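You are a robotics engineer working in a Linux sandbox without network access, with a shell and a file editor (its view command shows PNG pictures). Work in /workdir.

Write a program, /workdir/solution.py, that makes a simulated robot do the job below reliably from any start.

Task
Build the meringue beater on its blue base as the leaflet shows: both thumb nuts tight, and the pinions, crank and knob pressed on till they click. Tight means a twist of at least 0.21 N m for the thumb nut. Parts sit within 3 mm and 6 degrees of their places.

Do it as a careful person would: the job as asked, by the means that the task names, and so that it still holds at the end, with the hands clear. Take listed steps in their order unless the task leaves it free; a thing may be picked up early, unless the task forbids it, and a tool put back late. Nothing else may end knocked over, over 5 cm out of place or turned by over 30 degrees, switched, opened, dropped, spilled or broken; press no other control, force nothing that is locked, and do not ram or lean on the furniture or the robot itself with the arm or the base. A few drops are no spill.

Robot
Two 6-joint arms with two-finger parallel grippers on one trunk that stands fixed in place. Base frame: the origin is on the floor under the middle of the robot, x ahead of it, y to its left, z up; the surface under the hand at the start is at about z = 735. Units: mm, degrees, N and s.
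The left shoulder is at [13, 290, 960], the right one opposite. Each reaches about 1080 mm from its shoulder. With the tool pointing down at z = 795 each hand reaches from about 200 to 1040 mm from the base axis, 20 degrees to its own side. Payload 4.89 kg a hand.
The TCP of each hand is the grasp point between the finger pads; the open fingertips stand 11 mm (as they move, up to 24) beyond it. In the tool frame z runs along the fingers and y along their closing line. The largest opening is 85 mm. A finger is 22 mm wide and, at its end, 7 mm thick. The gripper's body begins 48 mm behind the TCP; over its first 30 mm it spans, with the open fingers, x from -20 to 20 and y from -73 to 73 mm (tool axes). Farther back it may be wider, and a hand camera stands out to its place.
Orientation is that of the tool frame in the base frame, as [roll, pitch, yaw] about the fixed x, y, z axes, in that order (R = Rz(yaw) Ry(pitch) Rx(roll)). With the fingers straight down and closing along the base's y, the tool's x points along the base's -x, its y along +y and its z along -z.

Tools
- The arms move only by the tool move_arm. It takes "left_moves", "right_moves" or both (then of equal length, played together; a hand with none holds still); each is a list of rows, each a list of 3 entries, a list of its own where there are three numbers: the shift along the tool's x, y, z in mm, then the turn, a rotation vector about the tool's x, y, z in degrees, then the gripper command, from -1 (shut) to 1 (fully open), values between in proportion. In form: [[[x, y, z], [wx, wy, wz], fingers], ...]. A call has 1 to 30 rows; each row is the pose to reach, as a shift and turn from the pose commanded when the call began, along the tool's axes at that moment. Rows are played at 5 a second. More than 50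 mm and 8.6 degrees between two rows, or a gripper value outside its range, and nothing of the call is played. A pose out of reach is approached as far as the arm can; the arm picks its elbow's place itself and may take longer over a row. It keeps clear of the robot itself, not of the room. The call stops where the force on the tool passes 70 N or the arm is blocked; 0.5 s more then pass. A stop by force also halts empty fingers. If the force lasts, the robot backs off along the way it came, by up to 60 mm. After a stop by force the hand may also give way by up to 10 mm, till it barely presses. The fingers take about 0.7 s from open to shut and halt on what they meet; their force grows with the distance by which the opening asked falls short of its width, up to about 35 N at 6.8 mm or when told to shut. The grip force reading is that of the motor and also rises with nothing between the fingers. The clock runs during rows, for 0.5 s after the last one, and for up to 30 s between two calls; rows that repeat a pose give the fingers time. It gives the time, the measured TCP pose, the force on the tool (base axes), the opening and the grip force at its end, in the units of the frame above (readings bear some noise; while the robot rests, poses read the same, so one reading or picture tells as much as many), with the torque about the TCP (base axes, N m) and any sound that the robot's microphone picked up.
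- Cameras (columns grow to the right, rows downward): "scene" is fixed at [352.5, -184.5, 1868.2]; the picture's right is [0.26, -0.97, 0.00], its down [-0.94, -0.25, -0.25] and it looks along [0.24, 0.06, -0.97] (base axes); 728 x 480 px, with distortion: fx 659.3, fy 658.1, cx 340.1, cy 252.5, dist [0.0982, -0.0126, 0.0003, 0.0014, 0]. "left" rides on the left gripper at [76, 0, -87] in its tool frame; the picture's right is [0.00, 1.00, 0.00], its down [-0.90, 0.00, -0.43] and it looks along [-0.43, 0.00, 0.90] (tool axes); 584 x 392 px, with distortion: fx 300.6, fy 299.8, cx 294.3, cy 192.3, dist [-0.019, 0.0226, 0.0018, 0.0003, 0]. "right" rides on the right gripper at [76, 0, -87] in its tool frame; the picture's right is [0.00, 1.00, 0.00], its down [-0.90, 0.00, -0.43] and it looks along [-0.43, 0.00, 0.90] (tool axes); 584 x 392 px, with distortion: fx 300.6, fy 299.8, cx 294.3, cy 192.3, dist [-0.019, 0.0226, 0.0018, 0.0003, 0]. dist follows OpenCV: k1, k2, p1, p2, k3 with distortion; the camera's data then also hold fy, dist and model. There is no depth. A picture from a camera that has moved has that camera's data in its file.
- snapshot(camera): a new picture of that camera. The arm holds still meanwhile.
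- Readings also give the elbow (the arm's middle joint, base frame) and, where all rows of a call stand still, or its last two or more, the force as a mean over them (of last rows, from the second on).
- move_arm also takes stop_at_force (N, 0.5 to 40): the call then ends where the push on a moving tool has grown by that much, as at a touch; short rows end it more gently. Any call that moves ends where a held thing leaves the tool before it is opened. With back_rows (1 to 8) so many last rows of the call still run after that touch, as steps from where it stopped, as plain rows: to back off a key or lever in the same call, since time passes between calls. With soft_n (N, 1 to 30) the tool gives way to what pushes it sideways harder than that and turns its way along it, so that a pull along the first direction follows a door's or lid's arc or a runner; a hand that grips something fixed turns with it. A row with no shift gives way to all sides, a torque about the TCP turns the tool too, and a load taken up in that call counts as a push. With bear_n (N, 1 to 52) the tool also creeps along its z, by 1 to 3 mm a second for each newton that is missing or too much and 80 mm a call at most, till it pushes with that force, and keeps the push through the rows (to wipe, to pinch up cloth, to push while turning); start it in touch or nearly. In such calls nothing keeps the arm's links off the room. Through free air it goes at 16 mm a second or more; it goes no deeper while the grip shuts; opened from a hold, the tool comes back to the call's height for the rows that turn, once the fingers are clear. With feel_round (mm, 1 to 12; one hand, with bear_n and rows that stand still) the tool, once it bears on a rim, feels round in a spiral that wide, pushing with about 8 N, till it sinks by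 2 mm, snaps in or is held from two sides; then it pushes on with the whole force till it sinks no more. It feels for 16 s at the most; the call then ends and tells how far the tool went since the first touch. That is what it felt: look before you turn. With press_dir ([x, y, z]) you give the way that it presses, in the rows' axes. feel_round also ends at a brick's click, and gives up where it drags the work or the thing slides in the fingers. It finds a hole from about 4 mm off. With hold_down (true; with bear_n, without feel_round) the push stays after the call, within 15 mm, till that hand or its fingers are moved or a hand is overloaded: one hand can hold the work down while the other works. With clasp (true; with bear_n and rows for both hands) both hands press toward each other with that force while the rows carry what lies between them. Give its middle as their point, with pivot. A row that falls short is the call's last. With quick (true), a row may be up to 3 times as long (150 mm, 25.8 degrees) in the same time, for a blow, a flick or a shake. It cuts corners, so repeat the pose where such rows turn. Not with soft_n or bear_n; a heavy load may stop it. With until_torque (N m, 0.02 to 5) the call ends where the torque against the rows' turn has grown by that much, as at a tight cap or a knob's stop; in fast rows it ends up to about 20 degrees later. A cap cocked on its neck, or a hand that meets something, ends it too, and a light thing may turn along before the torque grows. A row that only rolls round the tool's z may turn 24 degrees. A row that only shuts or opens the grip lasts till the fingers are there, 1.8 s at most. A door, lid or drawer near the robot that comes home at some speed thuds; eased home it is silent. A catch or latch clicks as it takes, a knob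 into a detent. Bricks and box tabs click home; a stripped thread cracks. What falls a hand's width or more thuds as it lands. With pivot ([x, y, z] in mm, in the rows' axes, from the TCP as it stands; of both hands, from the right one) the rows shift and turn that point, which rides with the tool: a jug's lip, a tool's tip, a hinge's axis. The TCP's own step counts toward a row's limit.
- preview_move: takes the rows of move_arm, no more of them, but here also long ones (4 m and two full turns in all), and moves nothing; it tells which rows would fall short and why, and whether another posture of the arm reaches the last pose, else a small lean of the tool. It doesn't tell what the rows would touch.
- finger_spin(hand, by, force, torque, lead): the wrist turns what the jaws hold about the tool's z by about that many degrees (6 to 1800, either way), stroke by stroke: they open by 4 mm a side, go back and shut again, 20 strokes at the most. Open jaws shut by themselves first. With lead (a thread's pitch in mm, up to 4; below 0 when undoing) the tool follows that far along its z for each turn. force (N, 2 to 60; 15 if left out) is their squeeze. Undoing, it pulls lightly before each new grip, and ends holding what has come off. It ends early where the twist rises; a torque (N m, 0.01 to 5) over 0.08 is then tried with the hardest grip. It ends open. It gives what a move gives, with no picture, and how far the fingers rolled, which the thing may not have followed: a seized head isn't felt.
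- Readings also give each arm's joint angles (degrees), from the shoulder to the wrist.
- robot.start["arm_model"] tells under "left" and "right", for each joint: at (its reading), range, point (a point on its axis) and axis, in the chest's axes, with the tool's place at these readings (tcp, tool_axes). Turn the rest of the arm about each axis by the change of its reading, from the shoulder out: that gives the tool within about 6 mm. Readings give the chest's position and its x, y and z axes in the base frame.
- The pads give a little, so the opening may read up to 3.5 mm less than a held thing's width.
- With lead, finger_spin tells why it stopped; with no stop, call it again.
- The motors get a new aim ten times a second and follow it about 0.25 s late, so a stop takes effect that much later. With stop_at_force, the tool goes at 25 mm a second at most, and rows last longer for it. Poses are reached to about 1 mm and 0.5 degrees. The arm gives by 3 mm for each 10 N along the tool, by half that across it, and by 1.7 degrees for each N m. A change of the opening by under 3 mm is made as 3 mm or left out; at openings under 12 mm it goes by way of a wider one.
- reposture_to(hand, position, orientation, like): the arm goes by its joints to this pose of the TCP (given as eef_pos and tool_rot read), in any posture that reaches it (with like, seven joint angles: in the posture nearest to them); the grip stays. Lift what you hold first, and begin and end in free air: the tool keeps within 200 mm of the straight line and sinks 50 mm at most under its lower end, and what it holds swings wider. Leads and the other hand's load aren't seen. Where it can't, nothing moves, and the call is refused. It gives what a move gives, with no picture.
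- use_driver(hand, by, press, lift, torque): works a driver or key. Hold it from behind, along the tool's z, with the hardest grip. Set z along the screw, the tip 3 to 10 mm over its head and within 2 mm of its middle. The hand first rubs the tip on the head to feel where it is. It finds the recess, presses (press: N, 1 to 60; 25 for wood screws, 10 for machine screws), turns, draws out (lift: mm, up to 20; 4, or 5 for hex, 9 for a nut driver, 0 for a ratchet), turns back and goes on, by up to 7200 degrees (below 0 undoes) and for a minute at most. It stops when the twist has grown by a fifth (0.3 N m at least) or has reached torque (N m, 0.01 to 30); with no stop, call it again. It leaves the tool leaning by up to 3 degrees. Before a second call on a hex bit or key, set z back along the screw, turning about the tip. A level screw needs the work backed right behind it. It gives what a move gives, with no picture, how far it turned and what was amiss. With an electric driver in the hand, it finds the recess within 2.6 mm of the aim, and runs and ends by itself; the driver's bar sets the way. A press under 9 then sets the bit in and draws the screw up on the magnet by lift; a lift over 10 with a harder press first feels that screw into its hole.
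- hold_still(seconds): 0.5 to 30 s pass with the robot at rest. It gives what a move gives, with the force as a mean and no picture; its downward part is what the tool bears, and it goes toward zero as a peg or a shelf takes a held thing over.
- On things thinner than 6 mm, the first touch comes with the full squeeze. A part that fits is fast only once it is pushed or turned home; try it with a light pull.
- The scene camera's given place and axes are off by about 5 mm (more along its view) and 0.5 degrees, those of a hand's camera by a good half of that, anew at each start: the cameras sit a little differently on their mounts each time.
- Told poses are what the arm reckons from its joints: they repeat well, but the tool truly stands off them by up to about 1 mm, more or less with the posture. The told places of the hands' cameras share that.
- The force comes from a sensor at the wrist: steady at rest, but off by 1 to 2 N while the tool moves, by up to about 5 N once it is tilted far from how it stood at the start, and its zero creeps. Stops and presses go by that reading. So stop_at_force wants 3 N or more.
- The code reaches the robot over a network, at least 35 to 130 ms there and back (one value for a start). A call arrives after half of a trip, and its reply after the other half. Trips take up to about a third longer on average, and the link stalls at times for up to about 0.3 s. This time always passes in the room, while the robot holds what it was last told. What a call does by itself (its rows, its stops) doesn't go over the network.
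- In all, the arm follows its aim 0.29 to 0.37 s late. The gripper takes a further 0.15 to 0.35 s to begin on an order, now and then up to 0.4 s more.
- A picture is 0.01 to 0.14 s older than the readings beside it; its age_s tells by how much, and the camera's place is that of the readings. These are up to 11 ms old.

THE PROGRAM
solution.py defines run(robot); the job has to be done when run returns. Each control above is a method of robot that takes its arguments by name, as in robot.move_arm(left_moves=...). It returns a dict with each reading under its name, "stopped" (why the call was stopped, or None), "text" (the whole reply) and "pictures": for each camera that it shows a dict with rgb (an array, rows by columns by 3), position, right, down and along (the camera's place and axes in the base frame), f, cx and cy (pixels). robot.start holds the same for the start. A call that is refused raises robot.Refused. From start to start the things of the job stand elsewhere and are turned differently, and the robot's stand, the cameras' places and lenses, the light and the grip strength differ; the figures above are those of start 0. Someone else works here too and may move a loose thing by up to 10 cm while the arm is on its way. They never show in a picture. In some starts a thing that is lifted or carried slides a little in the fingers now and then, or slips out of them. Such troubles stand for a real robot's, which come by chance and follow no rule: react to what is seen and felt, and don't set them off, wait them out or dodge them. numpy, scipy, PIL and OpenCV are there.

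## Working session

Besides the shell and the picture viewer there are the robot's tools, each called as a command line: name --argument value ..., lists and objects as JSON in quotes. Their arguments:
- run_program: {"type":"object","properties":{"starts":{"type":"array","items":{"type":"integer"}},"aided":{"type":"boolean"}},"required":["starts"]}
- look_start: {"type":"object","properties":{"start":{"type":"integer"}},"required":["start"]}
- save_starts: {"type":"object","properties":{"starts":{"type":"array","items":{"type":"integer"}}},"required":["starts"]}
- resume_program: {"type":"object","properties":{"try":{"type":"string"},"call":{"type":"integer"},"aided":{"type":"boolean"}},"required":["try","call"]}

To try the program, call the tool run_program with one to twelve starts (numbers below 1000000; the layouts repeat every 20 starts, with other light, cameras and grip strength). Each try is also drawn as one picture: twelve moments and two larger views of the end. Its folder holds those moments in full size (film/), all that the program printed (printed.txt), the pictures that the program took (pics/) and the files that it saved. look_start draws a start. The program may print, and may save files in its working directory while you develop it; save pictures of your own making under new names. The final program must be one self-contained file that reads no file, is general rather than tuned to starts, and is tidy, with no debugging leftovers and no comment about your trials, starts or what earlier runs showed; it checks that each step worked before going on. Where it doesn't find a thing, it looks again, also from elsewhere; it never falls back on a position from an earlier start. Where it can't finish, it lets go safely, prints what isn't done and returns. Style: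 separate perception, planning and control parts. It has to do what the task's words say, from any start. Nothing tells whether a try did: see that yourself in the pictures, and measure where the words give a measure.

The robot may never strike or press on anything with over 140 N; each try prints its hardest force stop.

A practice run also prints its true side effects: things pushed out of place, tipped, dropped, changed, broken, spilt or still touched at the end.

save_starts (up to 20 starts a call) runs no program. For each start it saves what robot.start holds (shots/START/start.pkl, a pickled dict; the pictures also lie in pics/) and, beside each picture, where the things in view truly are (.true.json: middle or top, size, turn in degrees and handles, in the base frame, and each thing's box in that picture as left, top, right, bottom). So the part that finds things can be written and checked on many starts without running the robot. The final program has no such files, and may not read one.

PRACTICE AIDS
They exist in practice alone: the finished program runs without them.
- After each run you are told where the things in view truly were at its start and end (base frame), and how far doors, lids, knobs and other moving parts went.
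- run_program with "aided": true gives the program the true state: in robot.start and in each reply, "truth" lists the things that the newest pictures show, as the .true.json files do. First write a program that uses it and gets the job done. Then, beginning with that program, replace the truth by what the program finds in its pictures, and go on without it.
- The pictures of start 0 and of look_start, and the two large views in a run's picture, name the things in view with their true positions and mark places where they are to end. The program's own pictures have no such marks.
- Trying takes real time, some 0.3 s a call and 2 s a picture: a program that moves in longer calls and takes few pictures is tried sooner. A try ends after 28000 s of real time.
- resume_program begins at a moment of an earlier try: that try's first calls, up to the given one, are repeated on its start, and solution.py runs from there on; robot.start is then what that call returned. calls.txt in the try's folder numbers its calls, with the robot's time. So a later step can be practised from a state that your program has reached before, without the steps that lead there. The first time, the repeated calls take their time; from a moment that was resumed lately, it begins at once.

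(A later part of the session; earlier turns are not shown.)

```bash
cd /workdir && cat src/40_planning.py src/45_moves.py
```

```text
# ----------------------------------------------------------------------------
# Planning, part 1: what an arm reaches and what it would touch
# ----------------------------------------------------------------------------

ROW_SHIFT, ROW_TURN = 46.0, 8.0
FAR = 60.0                  # gaps wider than this all count the same
TRAVEL_HEIGHT = 235.0       # an empty hand's long ways pass this far above the bench
CARRY_HEIGHT = 60.0         # and a load's this far, just clear of the small parts
RAISE = np.array([0, 0, 1, 0, 0, 0])        # the arm's coordinate that only lifts the tool
BACK_OFF = 60.0             # the hand waits this far back along its fingers
STRAIGHT = 20.0             # and covers so much of that way exactly along them
TRUNK = np.array([130.0, 330.0, 905.0])     # how far the robot's body reaches ahead, aside and up


class Arm:
    """An arm's kinematics. Its six coordinates are the azimuth of its plane, the wrist's radius and
    height in that plane, the tool's elevation in the plane and sway out of it, and the tool's roll."""

    UPPER_ARM, FOREARM, OFFSET, WRIST, HAND, STRETCH = 425.0, 392.0, 134.0, 100.0, 242.0, 811.0
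    RADII = np.r_[np.full(7, 62.0), 52, 52, 52, 54, 56, 60, 70]

    def __init__(self, side):
        self.side = side
        self.root = np.array([60.0, 420.0 * side, 960.0])

    @staticmethod
    def axes(azimuth, elevation):
        """Outward along the plane, across it, and along the middle link of the wrist."""
        out = np.stack([np.cos(azimuth), np.sin(azimuth), np.zeros_like(azimuth)], -1)
        return out, np.cross(UP, out), np.cos(elevation)[:, None] * out + np.sin(elevation)[:, None] * UP

    def coordinates(self, tools):
        x, z = tools[:, :3, 0], tools[:, :3, 2]
        d = tools[:, :3, 3] - self.HAND * z - self.root
        azimuth = np.arctan2(d[:, 1], d[:, 0]) + np.arcsin(self.side * self.OFFSET / np.maximum(norm(d[:, :2]), 135))
        elevation = np.arctan2(z[:, 0] * np.cos(azimuth) + z[:, 1] * np.sin(azimuth), -z[:, 2])
        out, across, link = self.axes(azimuth, elevation)
        wrist = d - self.WRIST * link
        sway = np.arcsin(np.clip((z * across).sum(1), -1, 1))
        roll = np.arctan2((x * np.cross(z, link)).sum(1), -(x * link).sum(1))
        return np.c_[np.degrees(azimuth), (wrist * out).sum(1), wrist[:, 2], np.degrees([elevation, sway, roll]).T]

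    def tools(self, q):
        out, across, link = self.axes(np.radians(q[:, 0]), np.radians(q[:, 3]))
        sway, roll = np.radians(q[:, 4:5]), np.radians(q[:, 5:6])
        z = np.cos(sway) * np.cross(across, link) + np.sin(sway) * across
        x = np.sin(roll) * np.cross(z, link) - np.cos(roll) * link
        tools = np.tile(np.eye(4), (len(q), 1, 1))
        tools[:, :3, :3] = np.stack([x, np.cross(z, x), z], -1)
        tools[:, :3, 3] = (self.root + q[:, 1:2] * out + q[:, 2:3] * UP - self.side * self.OFFSET * across
                           + self.WRIST * link + self.HAND * z)
        return tools

    def reaches(self, q, leeway=0.0):
        """Which postures are within the arm's limits. Those on the way may use some of the margin."""
        stretch = np.hypot(q[:, 1], q[:, 2])
        angles = np.c_[-self.side * q[:, 0] - 55, -56 - q[:, 3], q[:, 3] - 85, np.abs(q[:, 4:]) - (58, 168)]
        return ((stretch <= self.STRETCH + 1.5 + leeway) & (stretch > 240 - 3 * leeway) & (q[:, 1] > 60 - 3 * leeway)
                & (angles < leeway).all(1))

    def effort(self, q):
        """How awkward postures are."""
        stretch = np.hypot(q[:, 1], q[:, 2])
        return (np.maximum(stretch - 760, 0) / 40 + stretch / 1000 + (q[:, 5] / 150) ** 4
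                + np.maximum(-q[:, 3], 0) / 40 + np.abs(q[:, 4]) / 60)

    def balls(self, q):
        """The middles of balls, of sizes RADII, that cover the wrist and the forearm."""
        out, across, link = self.axes(np.radians(q[:, 0]), np.radians(q[:, 3]))
        stretch = np.hypot(q[:, 1], q[:, 2])
        cosine = (self.UPPER_ARM ** 2 + stretch ** 2 - self.FOREARM ** 2) / (2 * self.UPPER_ARM * stretch)
        rise = (np.arctan2(q[:, 2], q[:, 1]) + np.arccos(np.clip(cosine, -1, 1)))[:, None]
        elbow = self.root + self.UPPER_ARM * (np.cos(rise) * out + np.sin(rise) * UP)
        first = self.root + q[:, 1:2] * out + q[:, 2:3] * UP
        second = first - self.side * self.OFFSET * across
        third = second + self.WRIST * link
        links = [(third, second, 2), (second, first, 4), (first, elbow, 7)]
        return np.concatenate([np.linspace(*ends, axis=1, endpoint=False) for ends in links] + [elbow[:, None]], 1)

    def drawn_in(self, q):
        """The postures with the wrist drawn in as far as the arm's length demands."""
        radius = np.minimum(q[:, 1], np.sqrt(np.maximum(self.STRETCH ** 2 - q[:, 2] ** 2, 0)))
        return np.c_[q[:, 0], radius, q[:, 2:]]

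    def nearest(self, tools):
        """The tool pose, or poses, drawn in likewise."""
        return self.tools(self.drawn_in(self.coordinates(tools.reshape(-1, 4, 4)))).reshape(tools.shape)

    def backed_off(self, tools):
        return self.nearest(tools @ shift(z=-BACK_OFF))


@lru_cache(maxsize=None)
def hand_balls(opening):
    """Balls (x, y, z, radius) in the tool frame that cover the gripper and its camera."""
    y, tip = opening / 2, fingertip(opening)
    finger = [(x, y + t, tip - back, 0) for x in np.linspace(-PAD_WIDTH / 2, PAD_WIDTH / 2, 5)
              for t in (0, PAD_THICKNESS) for back in (0, 6, 14, 24, PAD_LENGTH)]
    finger += [(0, y + 6.5, tip - back, 7.5) for back in (13, 21, 29)]
    finger += [(0, y + 17, tip - 47, 18), (0, y / 2 + 30, -60, 25), (0, 45, -84, 31), (0, 15, -70, 27)]
    body = [(0, 0, -108, 45), (0, 0, -150, 48), (0, 0, -195, 50), (82, 0, -100, 30), (50, 0, -112, 23),
            (-42, 0, -102, 31)]
    return np.vstack([finger, np.array(finger) * (1, -1, 1, 1), body])


def load_balls(kind, held):
    """The same for a thing that is held."""
    skin = kind.shape.skin[::len(kind.shape.skin) // 260 + 1]
    return np.c_[apply(held, skin), np.zeros(len(skin))]


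def spread(tools, balls):
    return np.einsum('pij,nj->pni', tools[:, :3, :3], balls[:, :3]) + tools[:, None, :3, 3]


def gaps_to(bodies, points, radii):
    """For each row of balls, the least gap between them and the bodies."""
    flat, sizes = points.reshape(-1, 3), np.tile(radii, len(points))
    least = np.full(len(flat), FAR)
    for body in bodies:
        corners = apply(body.pose, body.kind.shape.corners)
        outside = np.maximum(corners.min(0) - flat, flat - corners.max(0)).max(1)
        near = np.flatnonzero(outside - sizes < least)
        if len(near):
            least[near] = np.minimum(least[near], body.distance(flat[near]) - sizes[near])
    return least.reshape(len(points), -1).min(1)


def gaps(scene, arm, tools, opening, ignore=(), leeway=0.0):
    """At each tool pose, the arm's gap to things, walls and trunk, and to the bench; -FAR out of reach."""
    q = arm.coordinates(tools)
    ok = arm.reaches(q, leeway)
    things, bench = np.full(len(q), -FAR), np.full(len(q), -FAR)
    if ok.any():
        balls = hand_balls(round(opening))
        points = np.concatenate([spread(tools[ok], balls), arm.balls(q[ok])], 1)
        radii = np.r_[balls[:, 3], arm.RADII]
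        to_trunk = norm(np.maximum(np.where((0, 1, 0), np.abs(points), points) - TRUNK, 0))
        things[ok] = np.minimum(gaps_to([b for b in scene.bodies if b not in ignore], points, radii),
                                (np.minimum(scene.bench.to_walls(points), to_trunk) - radii).min(1))
        bench[ok] = (points[..., 2] - radii).min(1) - scene.floor
    return things, bench


def distrust(scene, tools):
    """A cost for tool poses that are like those at which something has just gone wrong."""
    costs = np.zeros(len(tools))
    for T in scene.shunned:
        costs += 5 * ((np.abs(tools - T)[:, :3, :3].max((1, 2)) < 0.35) & (norm((tools - T)[:, :3, 3]) < 130))
    return costs


def load_gaps(scene, tools, load, held):
    """At each tool pose, a held body's gap to the other things and the bench."""
    points = spread(tools, load_balls(load.kind, held))
    others = [body for body in scene.bodies if body is not load]
    return np.minimum(gaps_to(others, points, np.zeros(points.shape[1])), points[..., 2].min(1) - BENCH_Z)


class Router:
    """Finds ways for an arm with its jaws at an opening, and with what they hold."""

    def __init__(self, scene, arm, opening, load=None, held=None):
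        self.scene, self.arm, self.opening, self.load, self.held = scene, arm, opening, load, held
        self.balls = np.vstack([hand_balls(round(opening))] + ([load_balls(load.kind, held)] if load else []))

    def underside(self, tools):
        """How far the lowest point of the hand or its load is above the bench."""
        return (spread(tools, self.balls)[..., 2] - self.balls[:, 3]).min(1) - BENCH_Z

    def clearance(self, tools):
        free = np.minimum(*gaps(self.scene, self.arm, tools, self.opening, [self.load], leeway=5))
        return np.minimum(free, load_gaps(self.scene, tools, self.load, self.held)) if self.load else free

    def harm(self, tools):
        """How bad a fall of the load would be: worse from high up, and near the beater or the bench's edge."""
        below = np.c_[(tools @ self.held)[:, :2, 3], np.full(len(tools), BENCH_Z)]
        room = np.minimum(self.scene.base.distance(below), self.scene.bench.to_edge(below))
        return self.underside(tools) / 40 * (3 - 2 * ramp(room, 30, 130))

    def at_height(self, q, height):
        return q + (height - self.underside(self.arm.tools(q[None]))) * RAISE

    def lift_off(self, tool):
        """The pose just above a tool pose, a little aside if need be, from which the load rises clear of things."""
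        def merit(way):
            column = np.array([shift(*(way + height * UP)) @ tool for height in range(0, 170, 12)])
            return min(self.clearance(self.arm.nearest(column)).min(), 5) - norm(way[:2]) / 10

        return self.arm.nearest(shift(*max([20 * UP, *rings((5, 20), (10, 20))], key=merit)) @ tool)

    def high_ways(self, start, goal):
        """Ways that rise, cross and sink, each as an extra cost and its corner postures."""
        ends = np.array([start, goal])
        (first, last), lowest = self.arm.coordinates(ends), self.underside(ends)
        long_way = norm((goal - start)[:2, 3]) > 160
        tops = (TRAVEL_HEIGHT, 280, 330) + ((190, 140) if long_way else (0, lowest.max(), lowest.max() + 50, 190))
        return [(100 * (long_way and top < TRAVEL_HEIGHT),
                 [first, self.at_height(first, max(top, lowest[0])), self.at_height(last, max(top, lowest[1])), last])
                for top in tops]

    def low_ways(self, start, goal):
        """Ways that turn the load and carry it close above the bench, up to a roomy place beside the goal."""
        aside = [(*(start - goal)[:2, 3], 0), *rings((170, 0), (220, 0))]
        places = np.array([shift(*way) @ goal for way in aside])
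        level = CARRY_HEIGHT + self.scene.unknown_height()
        room = np.minimum(self.clearance(places), self.clearance(shift(z=level - self.underside(places)[0]) @ places))
        costs = 5 * self.harm(places) + norm((places - start)[:, :2, 3]) / 18 + norm(np.array(aside)) / 7 - room / 2
        first, last = self.arm.coordinates(np.array([start, goal]))
        return [(0, [first, self.at_height(first, max(top, self.underside(start[None])[0])),
                     self.at_height(place, top), place, last])
                for place in [last, *self.arm.coordinates(places[np.argsort(costs)[:4]])]
                for top in (level, level + 40, level + 100)]

    def pace(self, corners, goal):
        """The cost of a way, its tool poses and the row at which each is reached; None if it is not free."""
        q = np.vstack([np.linspace(a, b, int(np.abs((b - a) / (0.7, 8, 8, 2, 2, 4)).max()) + 2)
                       for a, b in zip(corners, corners[1:])])
        tools = self.arm.tools(self.arm.drawn_in(q))
        free = self.clearance(tools)
        leaving = norm((tools - tools[0])[:, :3, 3]) < 25
        if free[-1] <= 0 or (free < np.where(leaving, min(free[0] - 1, 3), min(free[-1] - 1, 3))).any():
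            return None
        steps = np.linalg.inv(tools[:-1]) @ tools[1:]
        room = np.minimum(minimum_filter1d(free, 5), 12 + norm((tools - goal)[:, :3, 3]))
        stride = np.clip(6 + 0.9 * room[1:], 6, ROW_SHIFT)
        spans = np.maximum(norm(steps[:, :3, 3]) / stride,
                           np.degrees(Rotation.from_matrix(steps[:, :3, :3]).magnitude()) / ROW_TURN)
        weights = 1 + (self.harm(tools) + 12 * ramp(-free, -30, -10) if self.load else 2 * (free < 15))
        return spans @ weights[1:], tools, np.r_[0, np.cumsum(spans + 1e-6)]

    def rows(self, start, goal):
        """Rows that lead from one tool pose to another, slowly where they pass close to something; or None."""
        ways = self.high_ways(start, goal) + (self.low_ways(start, goal) if self.load else [])
        paced = [(extra, way) for extra, corners in ways for way in [self.pace(corners, goal)] if way]
        if not paced:
            return None
        _, (_, tools, clock) = min(paced, key=lambda option: option[0] + option[1][0])
        at = np.interp(np.linspace(0, clock[-1], int(clock[-1]) + 2)[1:-1], clock, np.arange(len(clock)))
        return [blend(tools[int(i)], tools[int(i) + 1], i % 1) for i in at] + [goal]


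def viewpoints(scene, arm, point, distance, marks=None, ignore=()):
    """Tool poses, the best first, from which the open hand's camera sees a point and the marks round it."""
    azimuth = np.degrees(np.arctan2(*(point - arm.root)[1::-1]))
    sight = (turn(y=10) @ NOMINAL_MOUNT)[:3, 2]
    options = [(lean, farther, turn(z=azimuth) @ turn(y=-lean) @ turn(z=roll) @ turn(y=180))
               for lean in (0, 15, 30) for farther in (1, 1.3, 1.7) for roll in range(-150, 151, 30)]
    tools = np.array([shift(*point) @ T @ shift(*(-sight * distance * farther - NOMINAL_MOUNT[:3, 3]))
                      for _, farther, T in options])
    free = np.min([gaps(scene, arm, tools, opening) for opening in (0, FULL_OPENING / 2, FULL_OPENING)], axis=(0, 1))
    costs = (np.array([lean / 20 + 4 * (farther - 1) for lean, farther, _ in options])
             + arm.effort(arm.coordinates(tools)) + np.maximum(30 - free, 0) / 8 + distrust(scene, tools))
    chosen = [i for i in np.argsort(costs) if free[i] > 12][:24]
    marks = point[None] if marks is None else marks
    others = [body for body in scene.bodies if body not in ignore]
    for i in chosen:
        costs[i] += 12 * (1 - in_sight((tools[i] @ NOMINAL_MOUNT)[:3, 3], marks, others).mean())
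    return [(costs[i], tools[i]) for i in sorted(chosen, key=lambda i: costs[i])]
# ----------------------------------------------------------------------------
# Planning, part 2: which hand takes a part how, and where it is set down between
# ----------------------------------------------------------------------------

REGRIP_COST = 7.0


@dataclass(eq=False)
class Spot:
    """A pose for a part, and the height from which it is lowered there."""
    pose: np.ndarray
    rise: float = 20.0
    seat: bool = False
    risk: float = 0.0
    settled: np.ndarray = None      # the pose that it falls into, where that is another one


@dataclass(eq=False)
class Move:
    """One carry of a part."""
    cost: float
    body: Body
    arm: Arm
    grip: Grip
    pick: np.ndarray
    spot: Spot


def cheapest(moves):
    return min((move for move in moves if move and np.isfinite(move.cost)), key=lambda move: move.cost, default=None)


def stance(scene, arm, body, spot, grip, ignore=()):
    """The cost and the tool pose of the best way to hold a part at a spot, or (inf, None)."""
    spins = np.arange(0, 360, 15) if body.kind.round or grip.width == 0 else (0,)
    tools = np.array([spot.pose @ turn(z=spin) for spin in spins]) @ inverse(grip.held)
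    lifted = [shift(z=spot.rise * t) @ tools for t in (0.5, 1)]
    usable = arm.reaches(arm.coordinates(tools)) & arm.reaches(arm.coordinates(lifted[1])) & (tools[:, 2, 2] < -0.4)
    tools, lifted = tools[usable], [poses[usable] for poses in lifted]
    if not len(tools):
        return np.inf, None
    ignore = [body, *ignore]
    ways = [(tools @ shift(z=-back), grip.opening) for back in (STRAIGHT / 2, STRAIGHT)]
    ways += [(arm.nearest(tools @ shift(z=-back)), grip.opening) for back in (2 * STRAIGHT, BACK_OFF)]
    ways += [(tools @ shift(z=fingertip(grip.width) - fingertip(grip.opening)), grip.opening), (tools, grip.width)]
    ways += [(poses, grip.width) for poses in lifted]
    found = np.array([gaps(scene, arm, poses, opening, ignore) for poses, opening in ways])
    things, bench = found[:, 0].min(0), found[:, 1].min(0)
    costs = (arm.effort(arm.coordinates(lifted[1])) + np.degrees(np.arccos(-tools[:, 2, 2].clip(-1, 1))) / 25
             + 8 * np.maximum(1 - things / 14, 0) ** 2 + np.maximum(1 - things / FAR, 0) + distrust(scene, tools))
    costs[(things < 0.5) | (bench < 0.7)] = np.inf
    if not np.isfinite(costs).any():
        return np.inf, None
    return costs.min() + spot.seat * grip.lean / 12, tools[costs.argmin()]


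def lifts_freely(scene, body, ignore=()):
    """Whether no loose part lies on a body, or stands where it would be brushed on the way up."""
    heights = np.r_[6, 12, np.arange(20, 150, 8)]
    points = spread(np.array([shift(z=height) for height in heights]), load_balls(body.kind, body.pose))
    others = [b for b in scene.bodies if b is not body and b not in ignore and b.loose]
    return (gaps_to(others, points, np.zeros(points.shape[1])) > np.where(heights < 20, 0, 4)).all()


def free_places(scene, body, count=3):
    """Roomy points of the bench, within easy reach of both hands and apart from each other."""
    grid = np.array([(x, y, BENCH_Z) for x in np.arange(360, 900, 20.0) for y in np.arange(-420, 421, 20.0)])
    columns = grid[:, None] + np.outer([4, 12, 20, 50, 120], UP)
    room = scene.bench.to_edge(grid) - 30
    for other in scene.bodies:
        if other is not body:
            room = np.minimum(room, other.distance(columns.reshape(-1, 3)).reshape(len(grid), -1).min(1))
    low, high = body.kind.shape.bounds
    room = room - (high - low)[:2].max() / 2
    merit = np.where(room > 25, np.minimum(room, 90) - 0.12 * norm(grid[:, :2] - (560, 0)), -np.inf)
    places = []
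    while len(places) < count and np.isfinite(merit.max()):
        places.append(grid[merit.argmax()])
        merit[norm(grid - places[-1]) < 150] = -np.inf
    return places


def bench_spots(scene, body):
    """Where and how a part could be set down to be taken anew."""
    spots, shape = [], body.kind.shape
    rests = [rest for rest in body.kind.rests + body.kind.tumbles if rest.risk is not None]
    for place, rest, angle in product(free_places(scene, body), rests, (0, 90, 180, 270)):
        for tip in rest.tips:
            if angle and body.kind.round and tilt(rest.pose) + abs(tip) < 10:
                continue
            settled = shift(*place) @ turn(z=angle) @ rest.pose
            raised = shift(z=-apply(turn(x=tip), shape.skin)[:, 2].min()) @ turn(x=tip)
            spots.append(Spot(settled @ raised, risk=rest.risk, settled=settled if tip else None))
    return spots


def next_move(scene, arms, body, seat, aside=False, ignore=()):
    """The first carry of the cheapest series that brings a part to its seat, or None.
    With `aside`, that first carry ends on the bench."""
    if not lifts_freely(scene, body, ignore):
        return None
    turning = body.kind.turning if body.kind in scene.fallen else []
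    holds = list(product(arms, body.kind.grips + turning))

    def table(spot):
        return np.array([np.inf if spot.seat and grip in turning
                         else stance(scene, arm, body, spot, grip, ignore)[0] + grip.risk / 2 for arm, grip in holds])

    here = Spot(body.pose)
    picks = table(here)
    if not np.isfinite(picks).any():
        return None
    spots, tables, onward = [seat], [table(seat)], np.zeros(1)
    if aside or (picks + tables[0]).min() > REGRIP_COST + 4:
        spots += bench_spots(scene, body)
        tables += [table(spot) for spot in spots[1:]]
        leaving = [t if spot.settled is None else table(Spot(spot.settled)) for t, spot in zip(tables, spots)]
        carries = (np.array(leaving)[:, None] + np.array(tables)).min(2)
        carries += np.array([REGRIP_COST + spot.risk for spot in spots])[:, None]
        onward = np.r_[0, np.full(len(spots) - 1, 1000.0 if aside else np.inf)]
        for _ in range(2):
            onward = np.minimum(onward, (carries + onward).min(1))
        if aside:
            onward[0] = np.inf
    costs = picks + np.array(tables) + onward[:, None]
    if not np.isfinite(costs).any():
        return None
    spot, hold = np.unravel_index(costs.argmin(), costs.shape)
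    arm, grip = holds[hold]
    return Move(costs.min(), body, arm, grip, stance(scene, arm, body, here, grip, ignore)[1], spots[spot])


def blocker(scene, arms, body, seat):
    """The loose part that has to be moved before this one can be brought to its seat, or None."""
    near = [other for other in scene.bodies if other is not body and other.loose]
    near.sort(key=lambda other: other.distance(apply(body.pose, body.kind.shape.skin)).min())
    for count in range(1, 4):
        if next_move(scene, arms, body, seat, ignore=near[:count]):
            return near[count - 1]
    return None


def move_aside(scene, arms, body):
    """A carry that takes a part to a free place on the bench, or None."""
    step = next(step for step in STEPS if step.kind is body.kind)
    return next_move(scene, arms, body, Spot(scene.base.pose @ shift(*step.seat), step.rise, seat=True), aside=True)


def plan_drag(scene, arms, body):
    """A slide of a flat part, under the shut fingertips, to a place with room round it; or None."""
    others, moves = [other for other in scene.bodies if other is not body], []
    for arm in arms if body.kind.drag else ():
        cost, tool = stance(scene, arm, body, Spot(body.pose), body.kind.drag)
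        for distance, angle in product((30, 50, 80, 120), range(0, 360, 20)) if tool is not None else ():
            path = np.array([shift(*apply(turn(z=angle), (way, 0, 0))) for way in np.linspace(0, distance, 13)])
            points = spread(path, load_balls(body.kind, body.pose))
            free = gaps_to(others, points, np.zeros(points.shape[1]))
            if (free.min() > min(free[0], 3) - 0.5 and free[-1] > 15 and scene.bench.to_edge(points).min() > 30
                    and gaps(scene, arm, path @ tool, 0, [body])[0].min() > 1):
                moves.append(Move(cost + distance / 20 - min(free[-1], 40) / 5, body, arm, body.kind.drag, tool,
                                  Spot(path[-1] @ body.pose, rise=0)))
    return cheapest(moves)


def plan_step(scene, arms, step):
    """The next carry toward a step of the leaflet, or None."""
    seat = Spot(scene.seat(step), step.rise, seat=True)
    parts = [body for body in scene.all(step.kind) if body.loose]
    blockers = filter(None, (blocker(scene, arms, body, seat) for body in parts))
    return (cheapest(next_move(scene, arms, body, seat) for body in parts)
            or cheapest(move_aside(scene, arms, body) for body in blockers)
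            or cheapest(plan_drag(scene, arms, body) for body in parts))


def hemmed_in(scene, arms):
    """The parts that would be hard to take once the beater has grown beside them."""
    result = []
    for body in scene.bodies:
        turns = [index for index, step in enumerate(STEPS) if step.kind is body.kind]
        if turns and norm((body.middle - scene.base.middle)[:2]) < 220:
            later = copy(scene)
            later.bodies = [other for other in scene.bodies if not other.loose]
            later.bodies += [Body(step.kind, scene.base.pose @ shift(*step.seat)) for step in STEPS[:turns[-1]]]
            if all(stance(later, arm, body, Spot(body.pose), grip)[0] > 8 for arm in arms for grip in body.kind.grips):
                result.append(body)
    return result


def out_of_reach(arms, base):
    """How far the base's pose puts the farthest press or turn beyond the reach of an upright hand."""
    tools = np.array([base @ shift(*step.seat) @ shift(z=step.rise + 2) @ inverse(grip.held)
                      for step in STEPS for grip in (step.press, step.screw) if grip])
    return np.min([norm(arm.coordinates(tools)[:, 1:3]) - arm.STRETCH for arm in arms], axis=0).max()


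def tow_goal(scene, arms):
    """The nearest pose of the base in which all of the beater is within reach."""
    for distance, angle in product(range(4, 150, 2), (0, 15, -15, 30, -30, 45, -45)):
        goal = shift(*apply(turn(z=angle), (-distance, 0, 0))) @ scene.base.pose
        if out_of_reach(arms, goal) < -4:
            break
    return goal


def plan_tow(scene, arms, goal):
    """A pull on the post that is farthest from its place at the goal, or on the leading one; or None."""
    base, moves = scene.base, []
    for arm, grip in product(arms, BASE.grips):
        post, tool = apply(base.pose, grip.point), base.pose @ inverse(grip.held)
        way = (apply(goal, grip.point) - post) * (1, 1, 0)
        spot = Spot(shift(*way) @ base.pose, rise=0)
        if abs(tool[:3, 1] @ unit(way)) > 0.8 and gaps(scene, arm, tool[None], grip.opening)[0] > 2:
            cost = stance(scene, arm, base, Spot(base.pose), grip)[0] + stance(scene, arm, base, spot, grip)[0]
            moves.append(Move(cost - norm(way) - 0.1 * (post - base.middle) @ unit(way), base, arm, grip, tool, spot))
    return cheapest(moves)


def plan_hold(scene, arms, step, choice):
    """The best of the given grips on a part that is on the beater, with its arm and tool pose; or None."""
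    body, moves = scene.built[step.name], []
    spot = Spot(shift(*body.pose[:3, 3]) @ turn(z=heading(body.pose)), rise=5, seat=True)
    for arm, grip in product(arms, choice):
        cost, tool = stance(scene, arm, body, spot, grip, [scene.built.get(step.host)])
        moves.append(Move(cost + grip.risk, body, arm, grip, tool, spot))
    return cheapest(moves)
```

```bash
cd /workdir && cat src/50_control.py src/37_scene.py; cat hooks.py | head -c 3500; cat lg.sh
```

```text
# ----------------------------------------------------------------------------
# Control: one arm with its gripper and camera
# ----------------------------------------------------------------------------

ROWS_PER_CALL = 30
TOUCH = 6.0                 # N; a guarded move ends at this push
PRESS_FORCES = (20, 30, 40, 47, 52)
NUT_TORQUE, NUT_PITCH = 0.3, 1.25


class Trouble(Exception):
    """Something did not go as planned."""


class Slip(Trouble):
    """What the hand held has left it."""


class Hand:
    def __init__(self, robot, name, side):
        self.robot, self.name, self.arm = robot, name, Arm(side)
        self.mount, self.mount_quality = NOMINAL_MOUNT, 0.0
        self.load = self.grip = self.held = None
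        self.clicked = False
        self.read(robot.start)
        self.opening = FULL_OPENING

    def read(self, reply):
        angles = reply[f'{self.name}_tool_rot']
        self.tool = pose(reply[f'{self.name}_eef_pos'], Rotation.from_euler('xyz', angles, degrees=True).as_matrix())
        self.width = reply[f'{self.name}_width']
        self.force = np.array(reply[f'{self.name}_ft_force'])
        self.stopped = reply.get('stopped')
        self.clicked |= any(sound in str(reply.get('heard')) for sound in ('snap', 'click'))
        if self.load:
            self.load.pose = self.tool @ self.held

    def holds(self, grip):
        return max(grip.width - 4, 1) < self.width < grip.width + 3

    def play(self, poses, **options):
        """Moves through closely spaced poses. Returns whether it got to the last one."""
        fingers = float(np.clip(2 * self.opening / FULL_OPENING - 1, -1, 1))
        for first in range(0, len(poses), ROWS_PER_CALL):
            steps = [inverse(self.tool) @ T for T in poses[first:first + ROWS_PER_CALL]]
            rows = [[step[:3, 3].tolist(), rotation_vector(step).tolist(), fingers] for step in steps]
            self.read(self.robot.move_arm(**{f'{self.name}_moves': rows}, **options))
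            if self.load and not self.holds(self.grip):
                raise Slip(f'the {self.load.kind.name} slipped out of the fingers')
            if self.stopped:
                return False
        return True

    def rows_to(self, target, step):
        way = inverse(self.tool) @ target
        count = int(max(norm(way[:3, 3]) / step, norm(rotation_vector(way)) / ROW_TURN)) + 1
        return [blend(self.tool, target, (k + 1) / count) for k in range(count)]

    def off(self, target):
        return norm((target - self.tool)[:3, 3])

    def follow(self, rows):
        """Moves through rows that should touch nothing, and comes to rest."""
        arrived = self.play(rows + rows[-1:])
        if arrived and self.off(rows[-1]) > 1.5:
            arrived = self.play([self.tool] * 2) and self.play(self.rows_to(rows[-1], 8))
        if not arrived or self.off(rows[-1]) > 4:
            raise Trouble(f'the {self.name} hand was held up on its way')

    def move(self, target, step=8.0):
        self.follow(self.rows_to(target, step))

    def feel(self, target, step=4.0, force=TOUCH):
        """Moves straight toward a pose until it touches something. Returns how far short it stays."""
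        self.play(self.rows_to(target, step) + [target], stop_at_force=force)
        return self.off(target)

    def bear(self, force, rows=6, **options):
        """Pushes straight down with a force."""
        self.play([self.tool] * rows, bear_n=force, press_dir=(-UP @ self.tool[:3, :3]).tolist(), **options)

    def sink(self, force):
        """Pushes straight down with a force for as long as the tool gives way."""
        for _ in range(8):
            before = self.tool[2, 3]
            self.bear(force)
            if before - self.tool[2, 3] < 2:
                break

    def slide(self, way):
        """Moves sideways while it bears on what lies under the fingertips."""
        self.play([self.tool] * 3 + self.rows_to(shift(*way) @ self.tool, 4), bear_n=8)

    def set_jaws(self, opening):
        if abs(opening - self.opening) > 1:
            self.opening = opening
            self.play([self.tool] * 3)

    def take(self, body, grip):
        """Shuts the fingers on a body, which centres it between them."""
        x, _, z = apply(inverse(self.tool) @ body.pose, grip.point) - apply(grip.held, grip.point)
        self.set_jaws(0)
        if not self.holds(grip):
            raise Trouble(f'the fingers missed the {body.kind.name}')
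        self.load, self.grip, self.held = body, grip, shift(x, 0, z) @ grip.held

    def let_go(self):
        self.load = None
        self.set_jaws(self.grip.opening)

    def press_home(self):
        """Pushes harder and harder until something has clicked."""
        for force in PRESS_FORCES:
            self.bear(force, rows=8)
            if self.clicked:
                break

    def spin(self, degrees):
        """Screws down what lies between the fingers. Returns whether it came tight."""
        self.read(self.robot.finger_spin(hand=self.name, by=degrees, force=15, torque=NUT_TORQUE, lead=NUT_PITCH))
        self.opening = self.width
        return 'torque' in (self.stopped or '')

    def shoot(self):
        data = self.robot.snapshot(camera=self.name)['pictures'][self.name]
        return Picture(data, self.tool, self.mount, self.width)

    def calibrate(self, pictures):
        """Learns how the camera sits from pictures of the open hand, and returns them corrected."""
        mount, quality = find_mount([picture.data for picture in pictures])
        if quality > self.mount_quality:
            self.mount, self.mount_quality = mount, quality
        return [Picture(picture.data, picture.tool, self.mount, picture.opening) for picture in pictures]
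# ----------------------------------------------------------------------------
# Perception, part 4: keeping track of where everything is
# ----------------------------------------------------------------------------

SEARCH_ORDER = (LEAFLET, BASE, DECK, RACK, SEAL, GEAR, BRIDGE, JAR, NUT, PINION, WHISK, CRANK, BLOCK, KNOB)
MOVED_BY = 110.0            # someone may move a thing this far


class Scene:
    """What is believed about the bench and the things on it."""

    def __init__(self):
        self.bench = Bench(*WHOLE_AREA)
        self.bodies = []
        self.built = {}             # the body that fills each step so far
        self.beater_lost = False
        self.floor = BENCH_Z        # the height that the arms stay above
        self.shunned = []           # tool poses at which something has just gone wrong
        self.fallen = set()         # the kinds of which a part has fallen

    def all(self, kind):
        return [body for body in self.bodies if body.kind is kind]

    def lacks(self, kind):
        return len(self.all(kind)) < kind.count

    def others(self, body):
        carrier = BRIDGE_REST if body.kind is BRIDGE else None
        return [other for other in self.bodies if other is not body and other.kind is not carrier]

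    @property
    def base(self):
        return self.all(BASE)[0]

    @property
    def beater(self):
        return [self.base, *self.built.values()]

    def unknown_height(self):
        """The height of the tallest thing that has not been found."""
        return max([kind.shape.bounds[1][2] for kind in (BASE, JAR, WHISK, RACK) if self.lacks(kind)] + [0])

    def put(self, body, T):
        """Notes that a body has been seen on the bench at T."""
        body.pose, body.built_in = T, body.kind is BASE
        if body not in self.bodies:
            self.bodies.append(body)
        if body.kind is BRIDGE and T[2, 3] > BENCH_Z + 10 and BRIDGE not in self.fallen:
            self.bodies = [other for other in self.bodies if other.kind is not BRIDGE_REST]
            self.bodies.append(Body(BRIDGE_REST, T @ shift(z=-16)))

    def drop(self, body):
        """Notes that a body has fallen, with a first guess at its pose."""
        rest = max(body.kind.rests, key=lambda rest: rest.pose[2, :3] @ body.pose[2, :3])
        self.fallen.add(body.kind)
        self.put(body, shift(*body.middle[:2], BENCH_Z) @ rest.pose)

    def forget(self, body):
        if body.loose:
            self.bodies.remove(body)

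    def build_in(self, step, body):
        body.built_in, self.built[step.name] = True, body

    def take_out(self, step):
        self.built.pop(step.name).built_in = False

    def move_beater(self, motion):
        for body in self.beater:
            body.pose = motion @ body.pose

    def seat(self, step):
        """The pose that a step's part has in the beater as it stands."""
        T = self.base.pose @ shift(*step.seat)
        if step.host:
            T[:2, 3] = apply(self.built[step.host].pose, np.subtract(step.seat, STEP_NAMED[step.host].seat))[:2]
        return T

    def overview(self, pictures, low, high, known):
        """The pictures laid over an area, with the known bodies left out."""
        low = np.clip(low, self.bench.low, self.bench.high - MOVED_BY)
        overview = Overview(pictures, low, np.clip(high, low + MOVED_BY, self.bench.high))
        if not self.lacks(LEAFLET):
            overview.confine(self.bench)
        for body in known:
            overview.hide(body)
        return overview

    def detect(self, overview, kind, others):
        return (detect_fallen if kind in self.fallen else detect)(overview, kind, others)


def find_near(scene, body, pictures, others):
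    """The pose at which the pictures show a body on the bench near its last place, or None."""
    reach = MOVED_BY + body.kind.shape.size / 2
    overview = scene.overview(pictures, body.middle[:2] - reach, body.middle[:2] + reach, others)
    found = [T for score, T in scene.detect(overview, body.kind, others)
             if score >= 0.88 * body.kind.sure and not overlaps(Body(body.kind, T), others)]
    return found[0] if found else None


def refit_loose(scene, body, picture, earlier):
    """The small motion that brings a loose body onto a new picture, or None if it is not there."""
    others = scene.others(body)
    backing, T = settle(body.kind, body.pose, [picture], others, radius=4.5)
    expected = support(body.kind, body.pose, earlier, others)
    if backing < np.clip(0.55 * expected, 0.15, 0.25) or norm(Body(body.kind, T).middle - body.middle) > 4:
        return None
    return fit([Body(body.kind, T)], [picture] + earlier, resting_freedom(body.kind, T), others) @ T @ inverse(body.pose)


def track_beater(scene, pictures):
    """Fits the beater to the pictures. Returns whether it is there."""
    base = scene.base
    scene.move_beater(shift(*base.pose[:2, 3], BENCH_Z) @ turn(z=heading(base.pose)) @ inverse(base.pose))
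    loose = [body for body in scene.bodies if body not in scene.beater]
    firm = [body for body in scene.beater if body.kind in (BASE, DECK, BRIDGE)]
    rest = [body for body in scene.bodies if body not in firm]
    motion = fit(firm, pictures, np.array([2, 2, 0.6, 0.05, 0.05, 1.5]), rest, reaches=(6, 4, 3, 2, 1.5, 1.5))
    moved = [Body(body.kind, motion @ body.pose) for body in scene.beater]
    backing = max(support(body.kind, body.pose, pictures, [b for b in moved if b is not body] + loose)
                  for body in moved if body.kind in (BASE, DECK))
    if backing >= 0.4:
        scene.move_beater(motion)
    return backing >= 0.4


def find_beater(scene, pictures):
    """Finds the beater anew after it has been moved. Returns whether that worked."""
    base = scene.base
    loose = [body for body in scene.bodies if body not in scene.beater]
    reach = MOVED_BY + base.kind.shape.size / 2
    overview = scene.overview(pictures, base.middle[:2] - reach, base.middle[:2] + reach, loose)
    for _, T in detect(overview, BASE, loose)[:3]:
        turned = heading(T) - heading(base.pose)
        motion = T @ turn(z=wrap(turned, 180) - turned) @ inverse(base.pose)
        scene.move_beater(motion)
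        if track_beater(scene, pictures):
            return True
        scene.move_beater(inverse(motion))
    return False


def refit_built(scene, body, pictures, freedom):
    """The pose that the pictures give for a part in the beater."""
    others, T = scene.others(body), body.pose
    centre = apply(T, (0, 0, 118 if body.kind is WHISK else body.kind.shape.middle[2]))
    if body.kind.round and body.kind.rests[0].period:
        T = search(body.kind, T, pictures, others, 1.5, np.arange(0, body.kind.rests[0].period, 3))[0]
    return fit([Body(body.kind, T)], pictures, freedom, others, centre=centre) @ T


def refit_host(scene, step, pictures):
    """Fits the part on which a step's part is centred, taking it to stand level on its own seat."""
    body = scene.built[step.host]
    body.pose = shift(*body.pose[:2, 3], scene.seat(STEP_NAMED[step.host])[2, 3]) @ turn(z=heading(body.pose))
    if body.kind is CRANK and len(pictures) > 1:
        body.pose = search(CRANK, body.pose, pictures, scene.others(body), 1.5, spins=np.arange(0, 360, 3))[0]
    body.pose = refit_built(scene, body, pictures, np.array([1, 1, 0.3, 0.3, 0.3, 6 if body.kind is CRANK else 0.5]))


def find_seat(scene, step, pictures):
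    """Brings the beater, and in it the place for a step's part, up to date. Returns whether it is there."""
    before = scene.seat(step)
    if not (track_beater(scene, pictures) or find_beater(scene, pictures)):
        return False
    if step.host and step.name not in scene.built:
        refit_host(scene, step, pictures)
    change, sight = (scene.seat(step) - before)[:3, 3], unit(before[:3, 3] - pictures[0].eye)
    if len(pictures) == 1 and sight[2] > -0.7 and norm(change) < 4:     # one flat view tells little about distance
        scene.move_beater(shift(*(-(change @ sight) * sight)))
    return True


def shows_built(scene, step, pictures):
    """Whether the pictures show a step's part on the beater. Where they do, its pose is brought up to date."""
    body = scene.built[step.name]
    before, body.pose = body.pose, refit_built(scene, body, pictures, np.array([1, 1, 2, 1, 1, 2]))
    others = scene.others(body)
    if min(support(body.kind, body.pose, pictures, others), colour_share(body.kind, body.pose, pictures, others)) > 0.2:
        return True
    body.pose = before
    return False


def sits_well(scene, step, slack):
    """Whether a step's part is in its place, at most `slack` too high."""
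    T = scene.built[step.name].pose
    x, y, z = (T - scene.seat(step))[:3, 3]
    return np.hypot(x, y) < 4 and -4.5 < z < slack and tilt(T) < 6


def seen_in_hand(picture, kind, held, grip_point):
    """The pose in the tool frame of a held part. It changes only where the picture clearly shows
    that the part has slid or swung between the pads."""
    T, across = picture.tool @ held, picture.tool[:3, 1]
    centre, down = apply(T, grip_point), -unit(UP - across * across[2])
    slides = np.array([a * down + b * np.cross(down, across) for a in np.arange(-3, 10.1, 0.5) for b in range(-5, 6)])
    far = [shift(*(way * down)) @ T for way in (12, 18)]
    swung = [about(centre, turn(*(angle * across))) @ T for angle in (-20, -14, -9, -5, 5, 9, 14, 20)]
    options = [(support(kind, T, [picture]) + 0.08, T)]
    for poses, play, doubt in (([T], (0.05, 0.01), 0), (far, (1.0, 0.5), 0.08), (swung, (0.05, 1.5), 0.15)):
        guesses = []
        for guess in poses:
            scores = edge_scores(picture, kind, guess, (), slides, 0.8, 300)[0] - 0.01 * norm(slides)
            guesses.append((scores.max(), shift(*slides[scores.argmax()]) @ guess))
        guess = max(guesses, key=lambda option: option[0])[1]
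        fitted = fit([Body(kind, guess)], [picture], np.array([0.8, 0.2, 0.8, *play, 0.05]),
                     reaches=(3, 2, 1.5, 1.5), axes=picture.tool[:3, :3], centre=centre) @ guess
        if apply(inverse(picture.tool) @ fitted, kind.shape.skin)[:, 2].min() < fingertip(picture.opening):
            options.append((support(kind, fitted, [picture]) - doubt, fitted))
    return inverse(picture.tool) @ max(options, key=lambda option: option[0])[1]
# ---- dev instrumentation (appended by build.py; never in the final file)
import pickle, time as _time, os, traceback
np.set_printoptions(precision=1,suppress=True,linewidth=200)
_log=open('log.txt','w'); _S={'t':0,'n':0,'job':None}
def log(*a): print(f"{_S['t']:6.1f}",*a,file=_log,flush=True)
def _wrap(owner,name,after=None,before=None):
    f=getattr(owner,name) if owner else globals()[name]
    def g(*a,**k):
        c=before(*a,**k) if before else None
        r=f(*a,**k)
        if after: after(r,c,*a,**k)
        return r
    setattr(owner,name,g) if owner else globals().__setitem__(name,g)
def _pz(T): return f"{T[:3,3]-(0,0,735)} h{heading(T):.1f} t{tilt(T):.1f}"
def _read(r,c,h,reply):
    _S['t']=reply['time']; h.reply=reply
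    hp=[l for l in reply.get('text','').split('\n') if 'hardest press' in l]
    if hp and hp!=_S.get('hp'): _S['hp']=hp; log('   ARMPRESS',hp[0],h.name,h.tool[:3,3]); print('ARMPRESS',hp[0])
    if reply.get('heard'): log('   HEARD',reply['heard'])
    s=reply.get('stopped')
    if s and 'changed by as much' not in s: log('   STOP',s[:160],reply.get('stops so far',''))
    if s and h.load and h.load.kind is BASE: log('   tow stop',h.tool[:3,3],h.force,h.width)
    if 'fingers rolled' in reply: log('   spun',reply['fingers rolled'],reply.get('strokes'),h.tool[:3,3],rotation_vector(h.tool@turn(y=180)))
_wrap(Hand,'read',_read)
def _st(h): return f"{h.name[0]} {h.tool[:3,3]} w{h.width} F{h.force}"+(f" load {_pz(h.load.pose)}" if h.load else '')
_wrap(Hand,'feel',lambda r,c,h,*a,**k: (h.stopped or r>2) and log(f'   touch short {r:.1f}' if h.stopped else f'   FELL SHORT {r:.1f}',_st(h)))
_wrap(Hand,'bear',lambda r,c,h,f,*a,**k: log(f'   bear {f} {k}',_st(h),h.reply['text'].split('\n')[-1][:150] if 'feel_round' in k else ''))
_wrap(Hand,'play',lambda r,c,h,poses,**k: not k and len(poses)>6 and h.off(poses[-1])>3 and log('   OFF',(poses[-1]-h.tool)[:3,3],h.tool[:3,3],len(poses),h.reply['text'][:160].replace('\n','|')))
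_wrap(Hand,'take',lambda r,c,h,b,g: log(f'  took {b.kind.name} lean {g.lean}',_st(h)))
_wrap(Hand,'let_go',before=lambda h: log('  let go',_st(h)))
_wrap(Hand,'calibrate',lambda r,c,h,p: log('mount',h.name,h.mount[:3,3],round(h.mount_quality,2)))
def _shoot(h):
    r=h.robot.snapshot(camera=h.name); d=r['pictures'][h.name]; p=Picture(d,h.tool,h.mount,h.width); p.n=_S['n']; _S['n']+=1
    sc=_S['job'].scene; _S['truth']=r.get('truth')
    pickle.dump({'png':cv2.imencode('.png',d['rgb'])[1],'data':{k:v for k,v in d.items() if k!='rgb'},'tool':h.tool,'mount':h.mount,'width':h.width,'hand':h.name,'t':_S['t'],'truth':r.get('truth'),
      'bodies':[(b.kind.name,b.pose,b.built_in) for b in sc.bodies],'built':{k:sc.bodies.index(b) for k,b in sc.built.items()},'bench':(sc.bench.low,sc.bench.high),'load':sc.bodies.index(h.load) if h.load else None,'held':h.held},open(f'p{p.n:03d}.pkl','wb'))
    _S['last']=p.n; return p
Hand.shoot=_shoot
def _P(): return f"p{_S['last']}"
_wrap(Scene,'detect',lambda r,c,sc,o,k,others: log(f'   {_P()} detect',k.name,' '.join(f'{s:.2f}/{support(k,T,nearest_pictures(o.pictures,Body(k,T),others),others):.2f}@{Body(k,T).middle[0]:.0f},{Body(k,T).middle[1]:.0f}t{tilt(T):.0f}' for s,T in r[:3])))
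_wrap(None,'refit_loose',lambda r,c,sc,b,*a: log(f'   {_P()} refit',None if r is None else f'{apply(r,b.middle)-b.middle} {rotation_vector(r)}',_pz(b.pose)))
_wrap(None,'seen_in_hand',lambda r,c,p,k,held,pt: norm((r-held)[:3,3])>.01 and log(f'   {_P()} in hand',apply(r,pt)-apply(held,pt),#!/bin/sh
# lg.sh RUN : short view of the logs of a run
for d in runs/$1*; do echo "== $d"; grep -E "TROUBLE|ANEW|ARMPRESS|FELL|FAILED|thud|crack|FIND|Error|Traceback|TOW|feel_round|in hand|END|bear 6" $d/log.txt | grep -v STOP | cut -c1-${2:-130}; done
```

```bash
cd /workdir && grep -n "STEP knob" runs/024_start208/log.txt; awk '/STEP crank/{f=1} f' runs/024_start208/log.txt | cut -c1-190 | head -90
```

```text
(no output)
```

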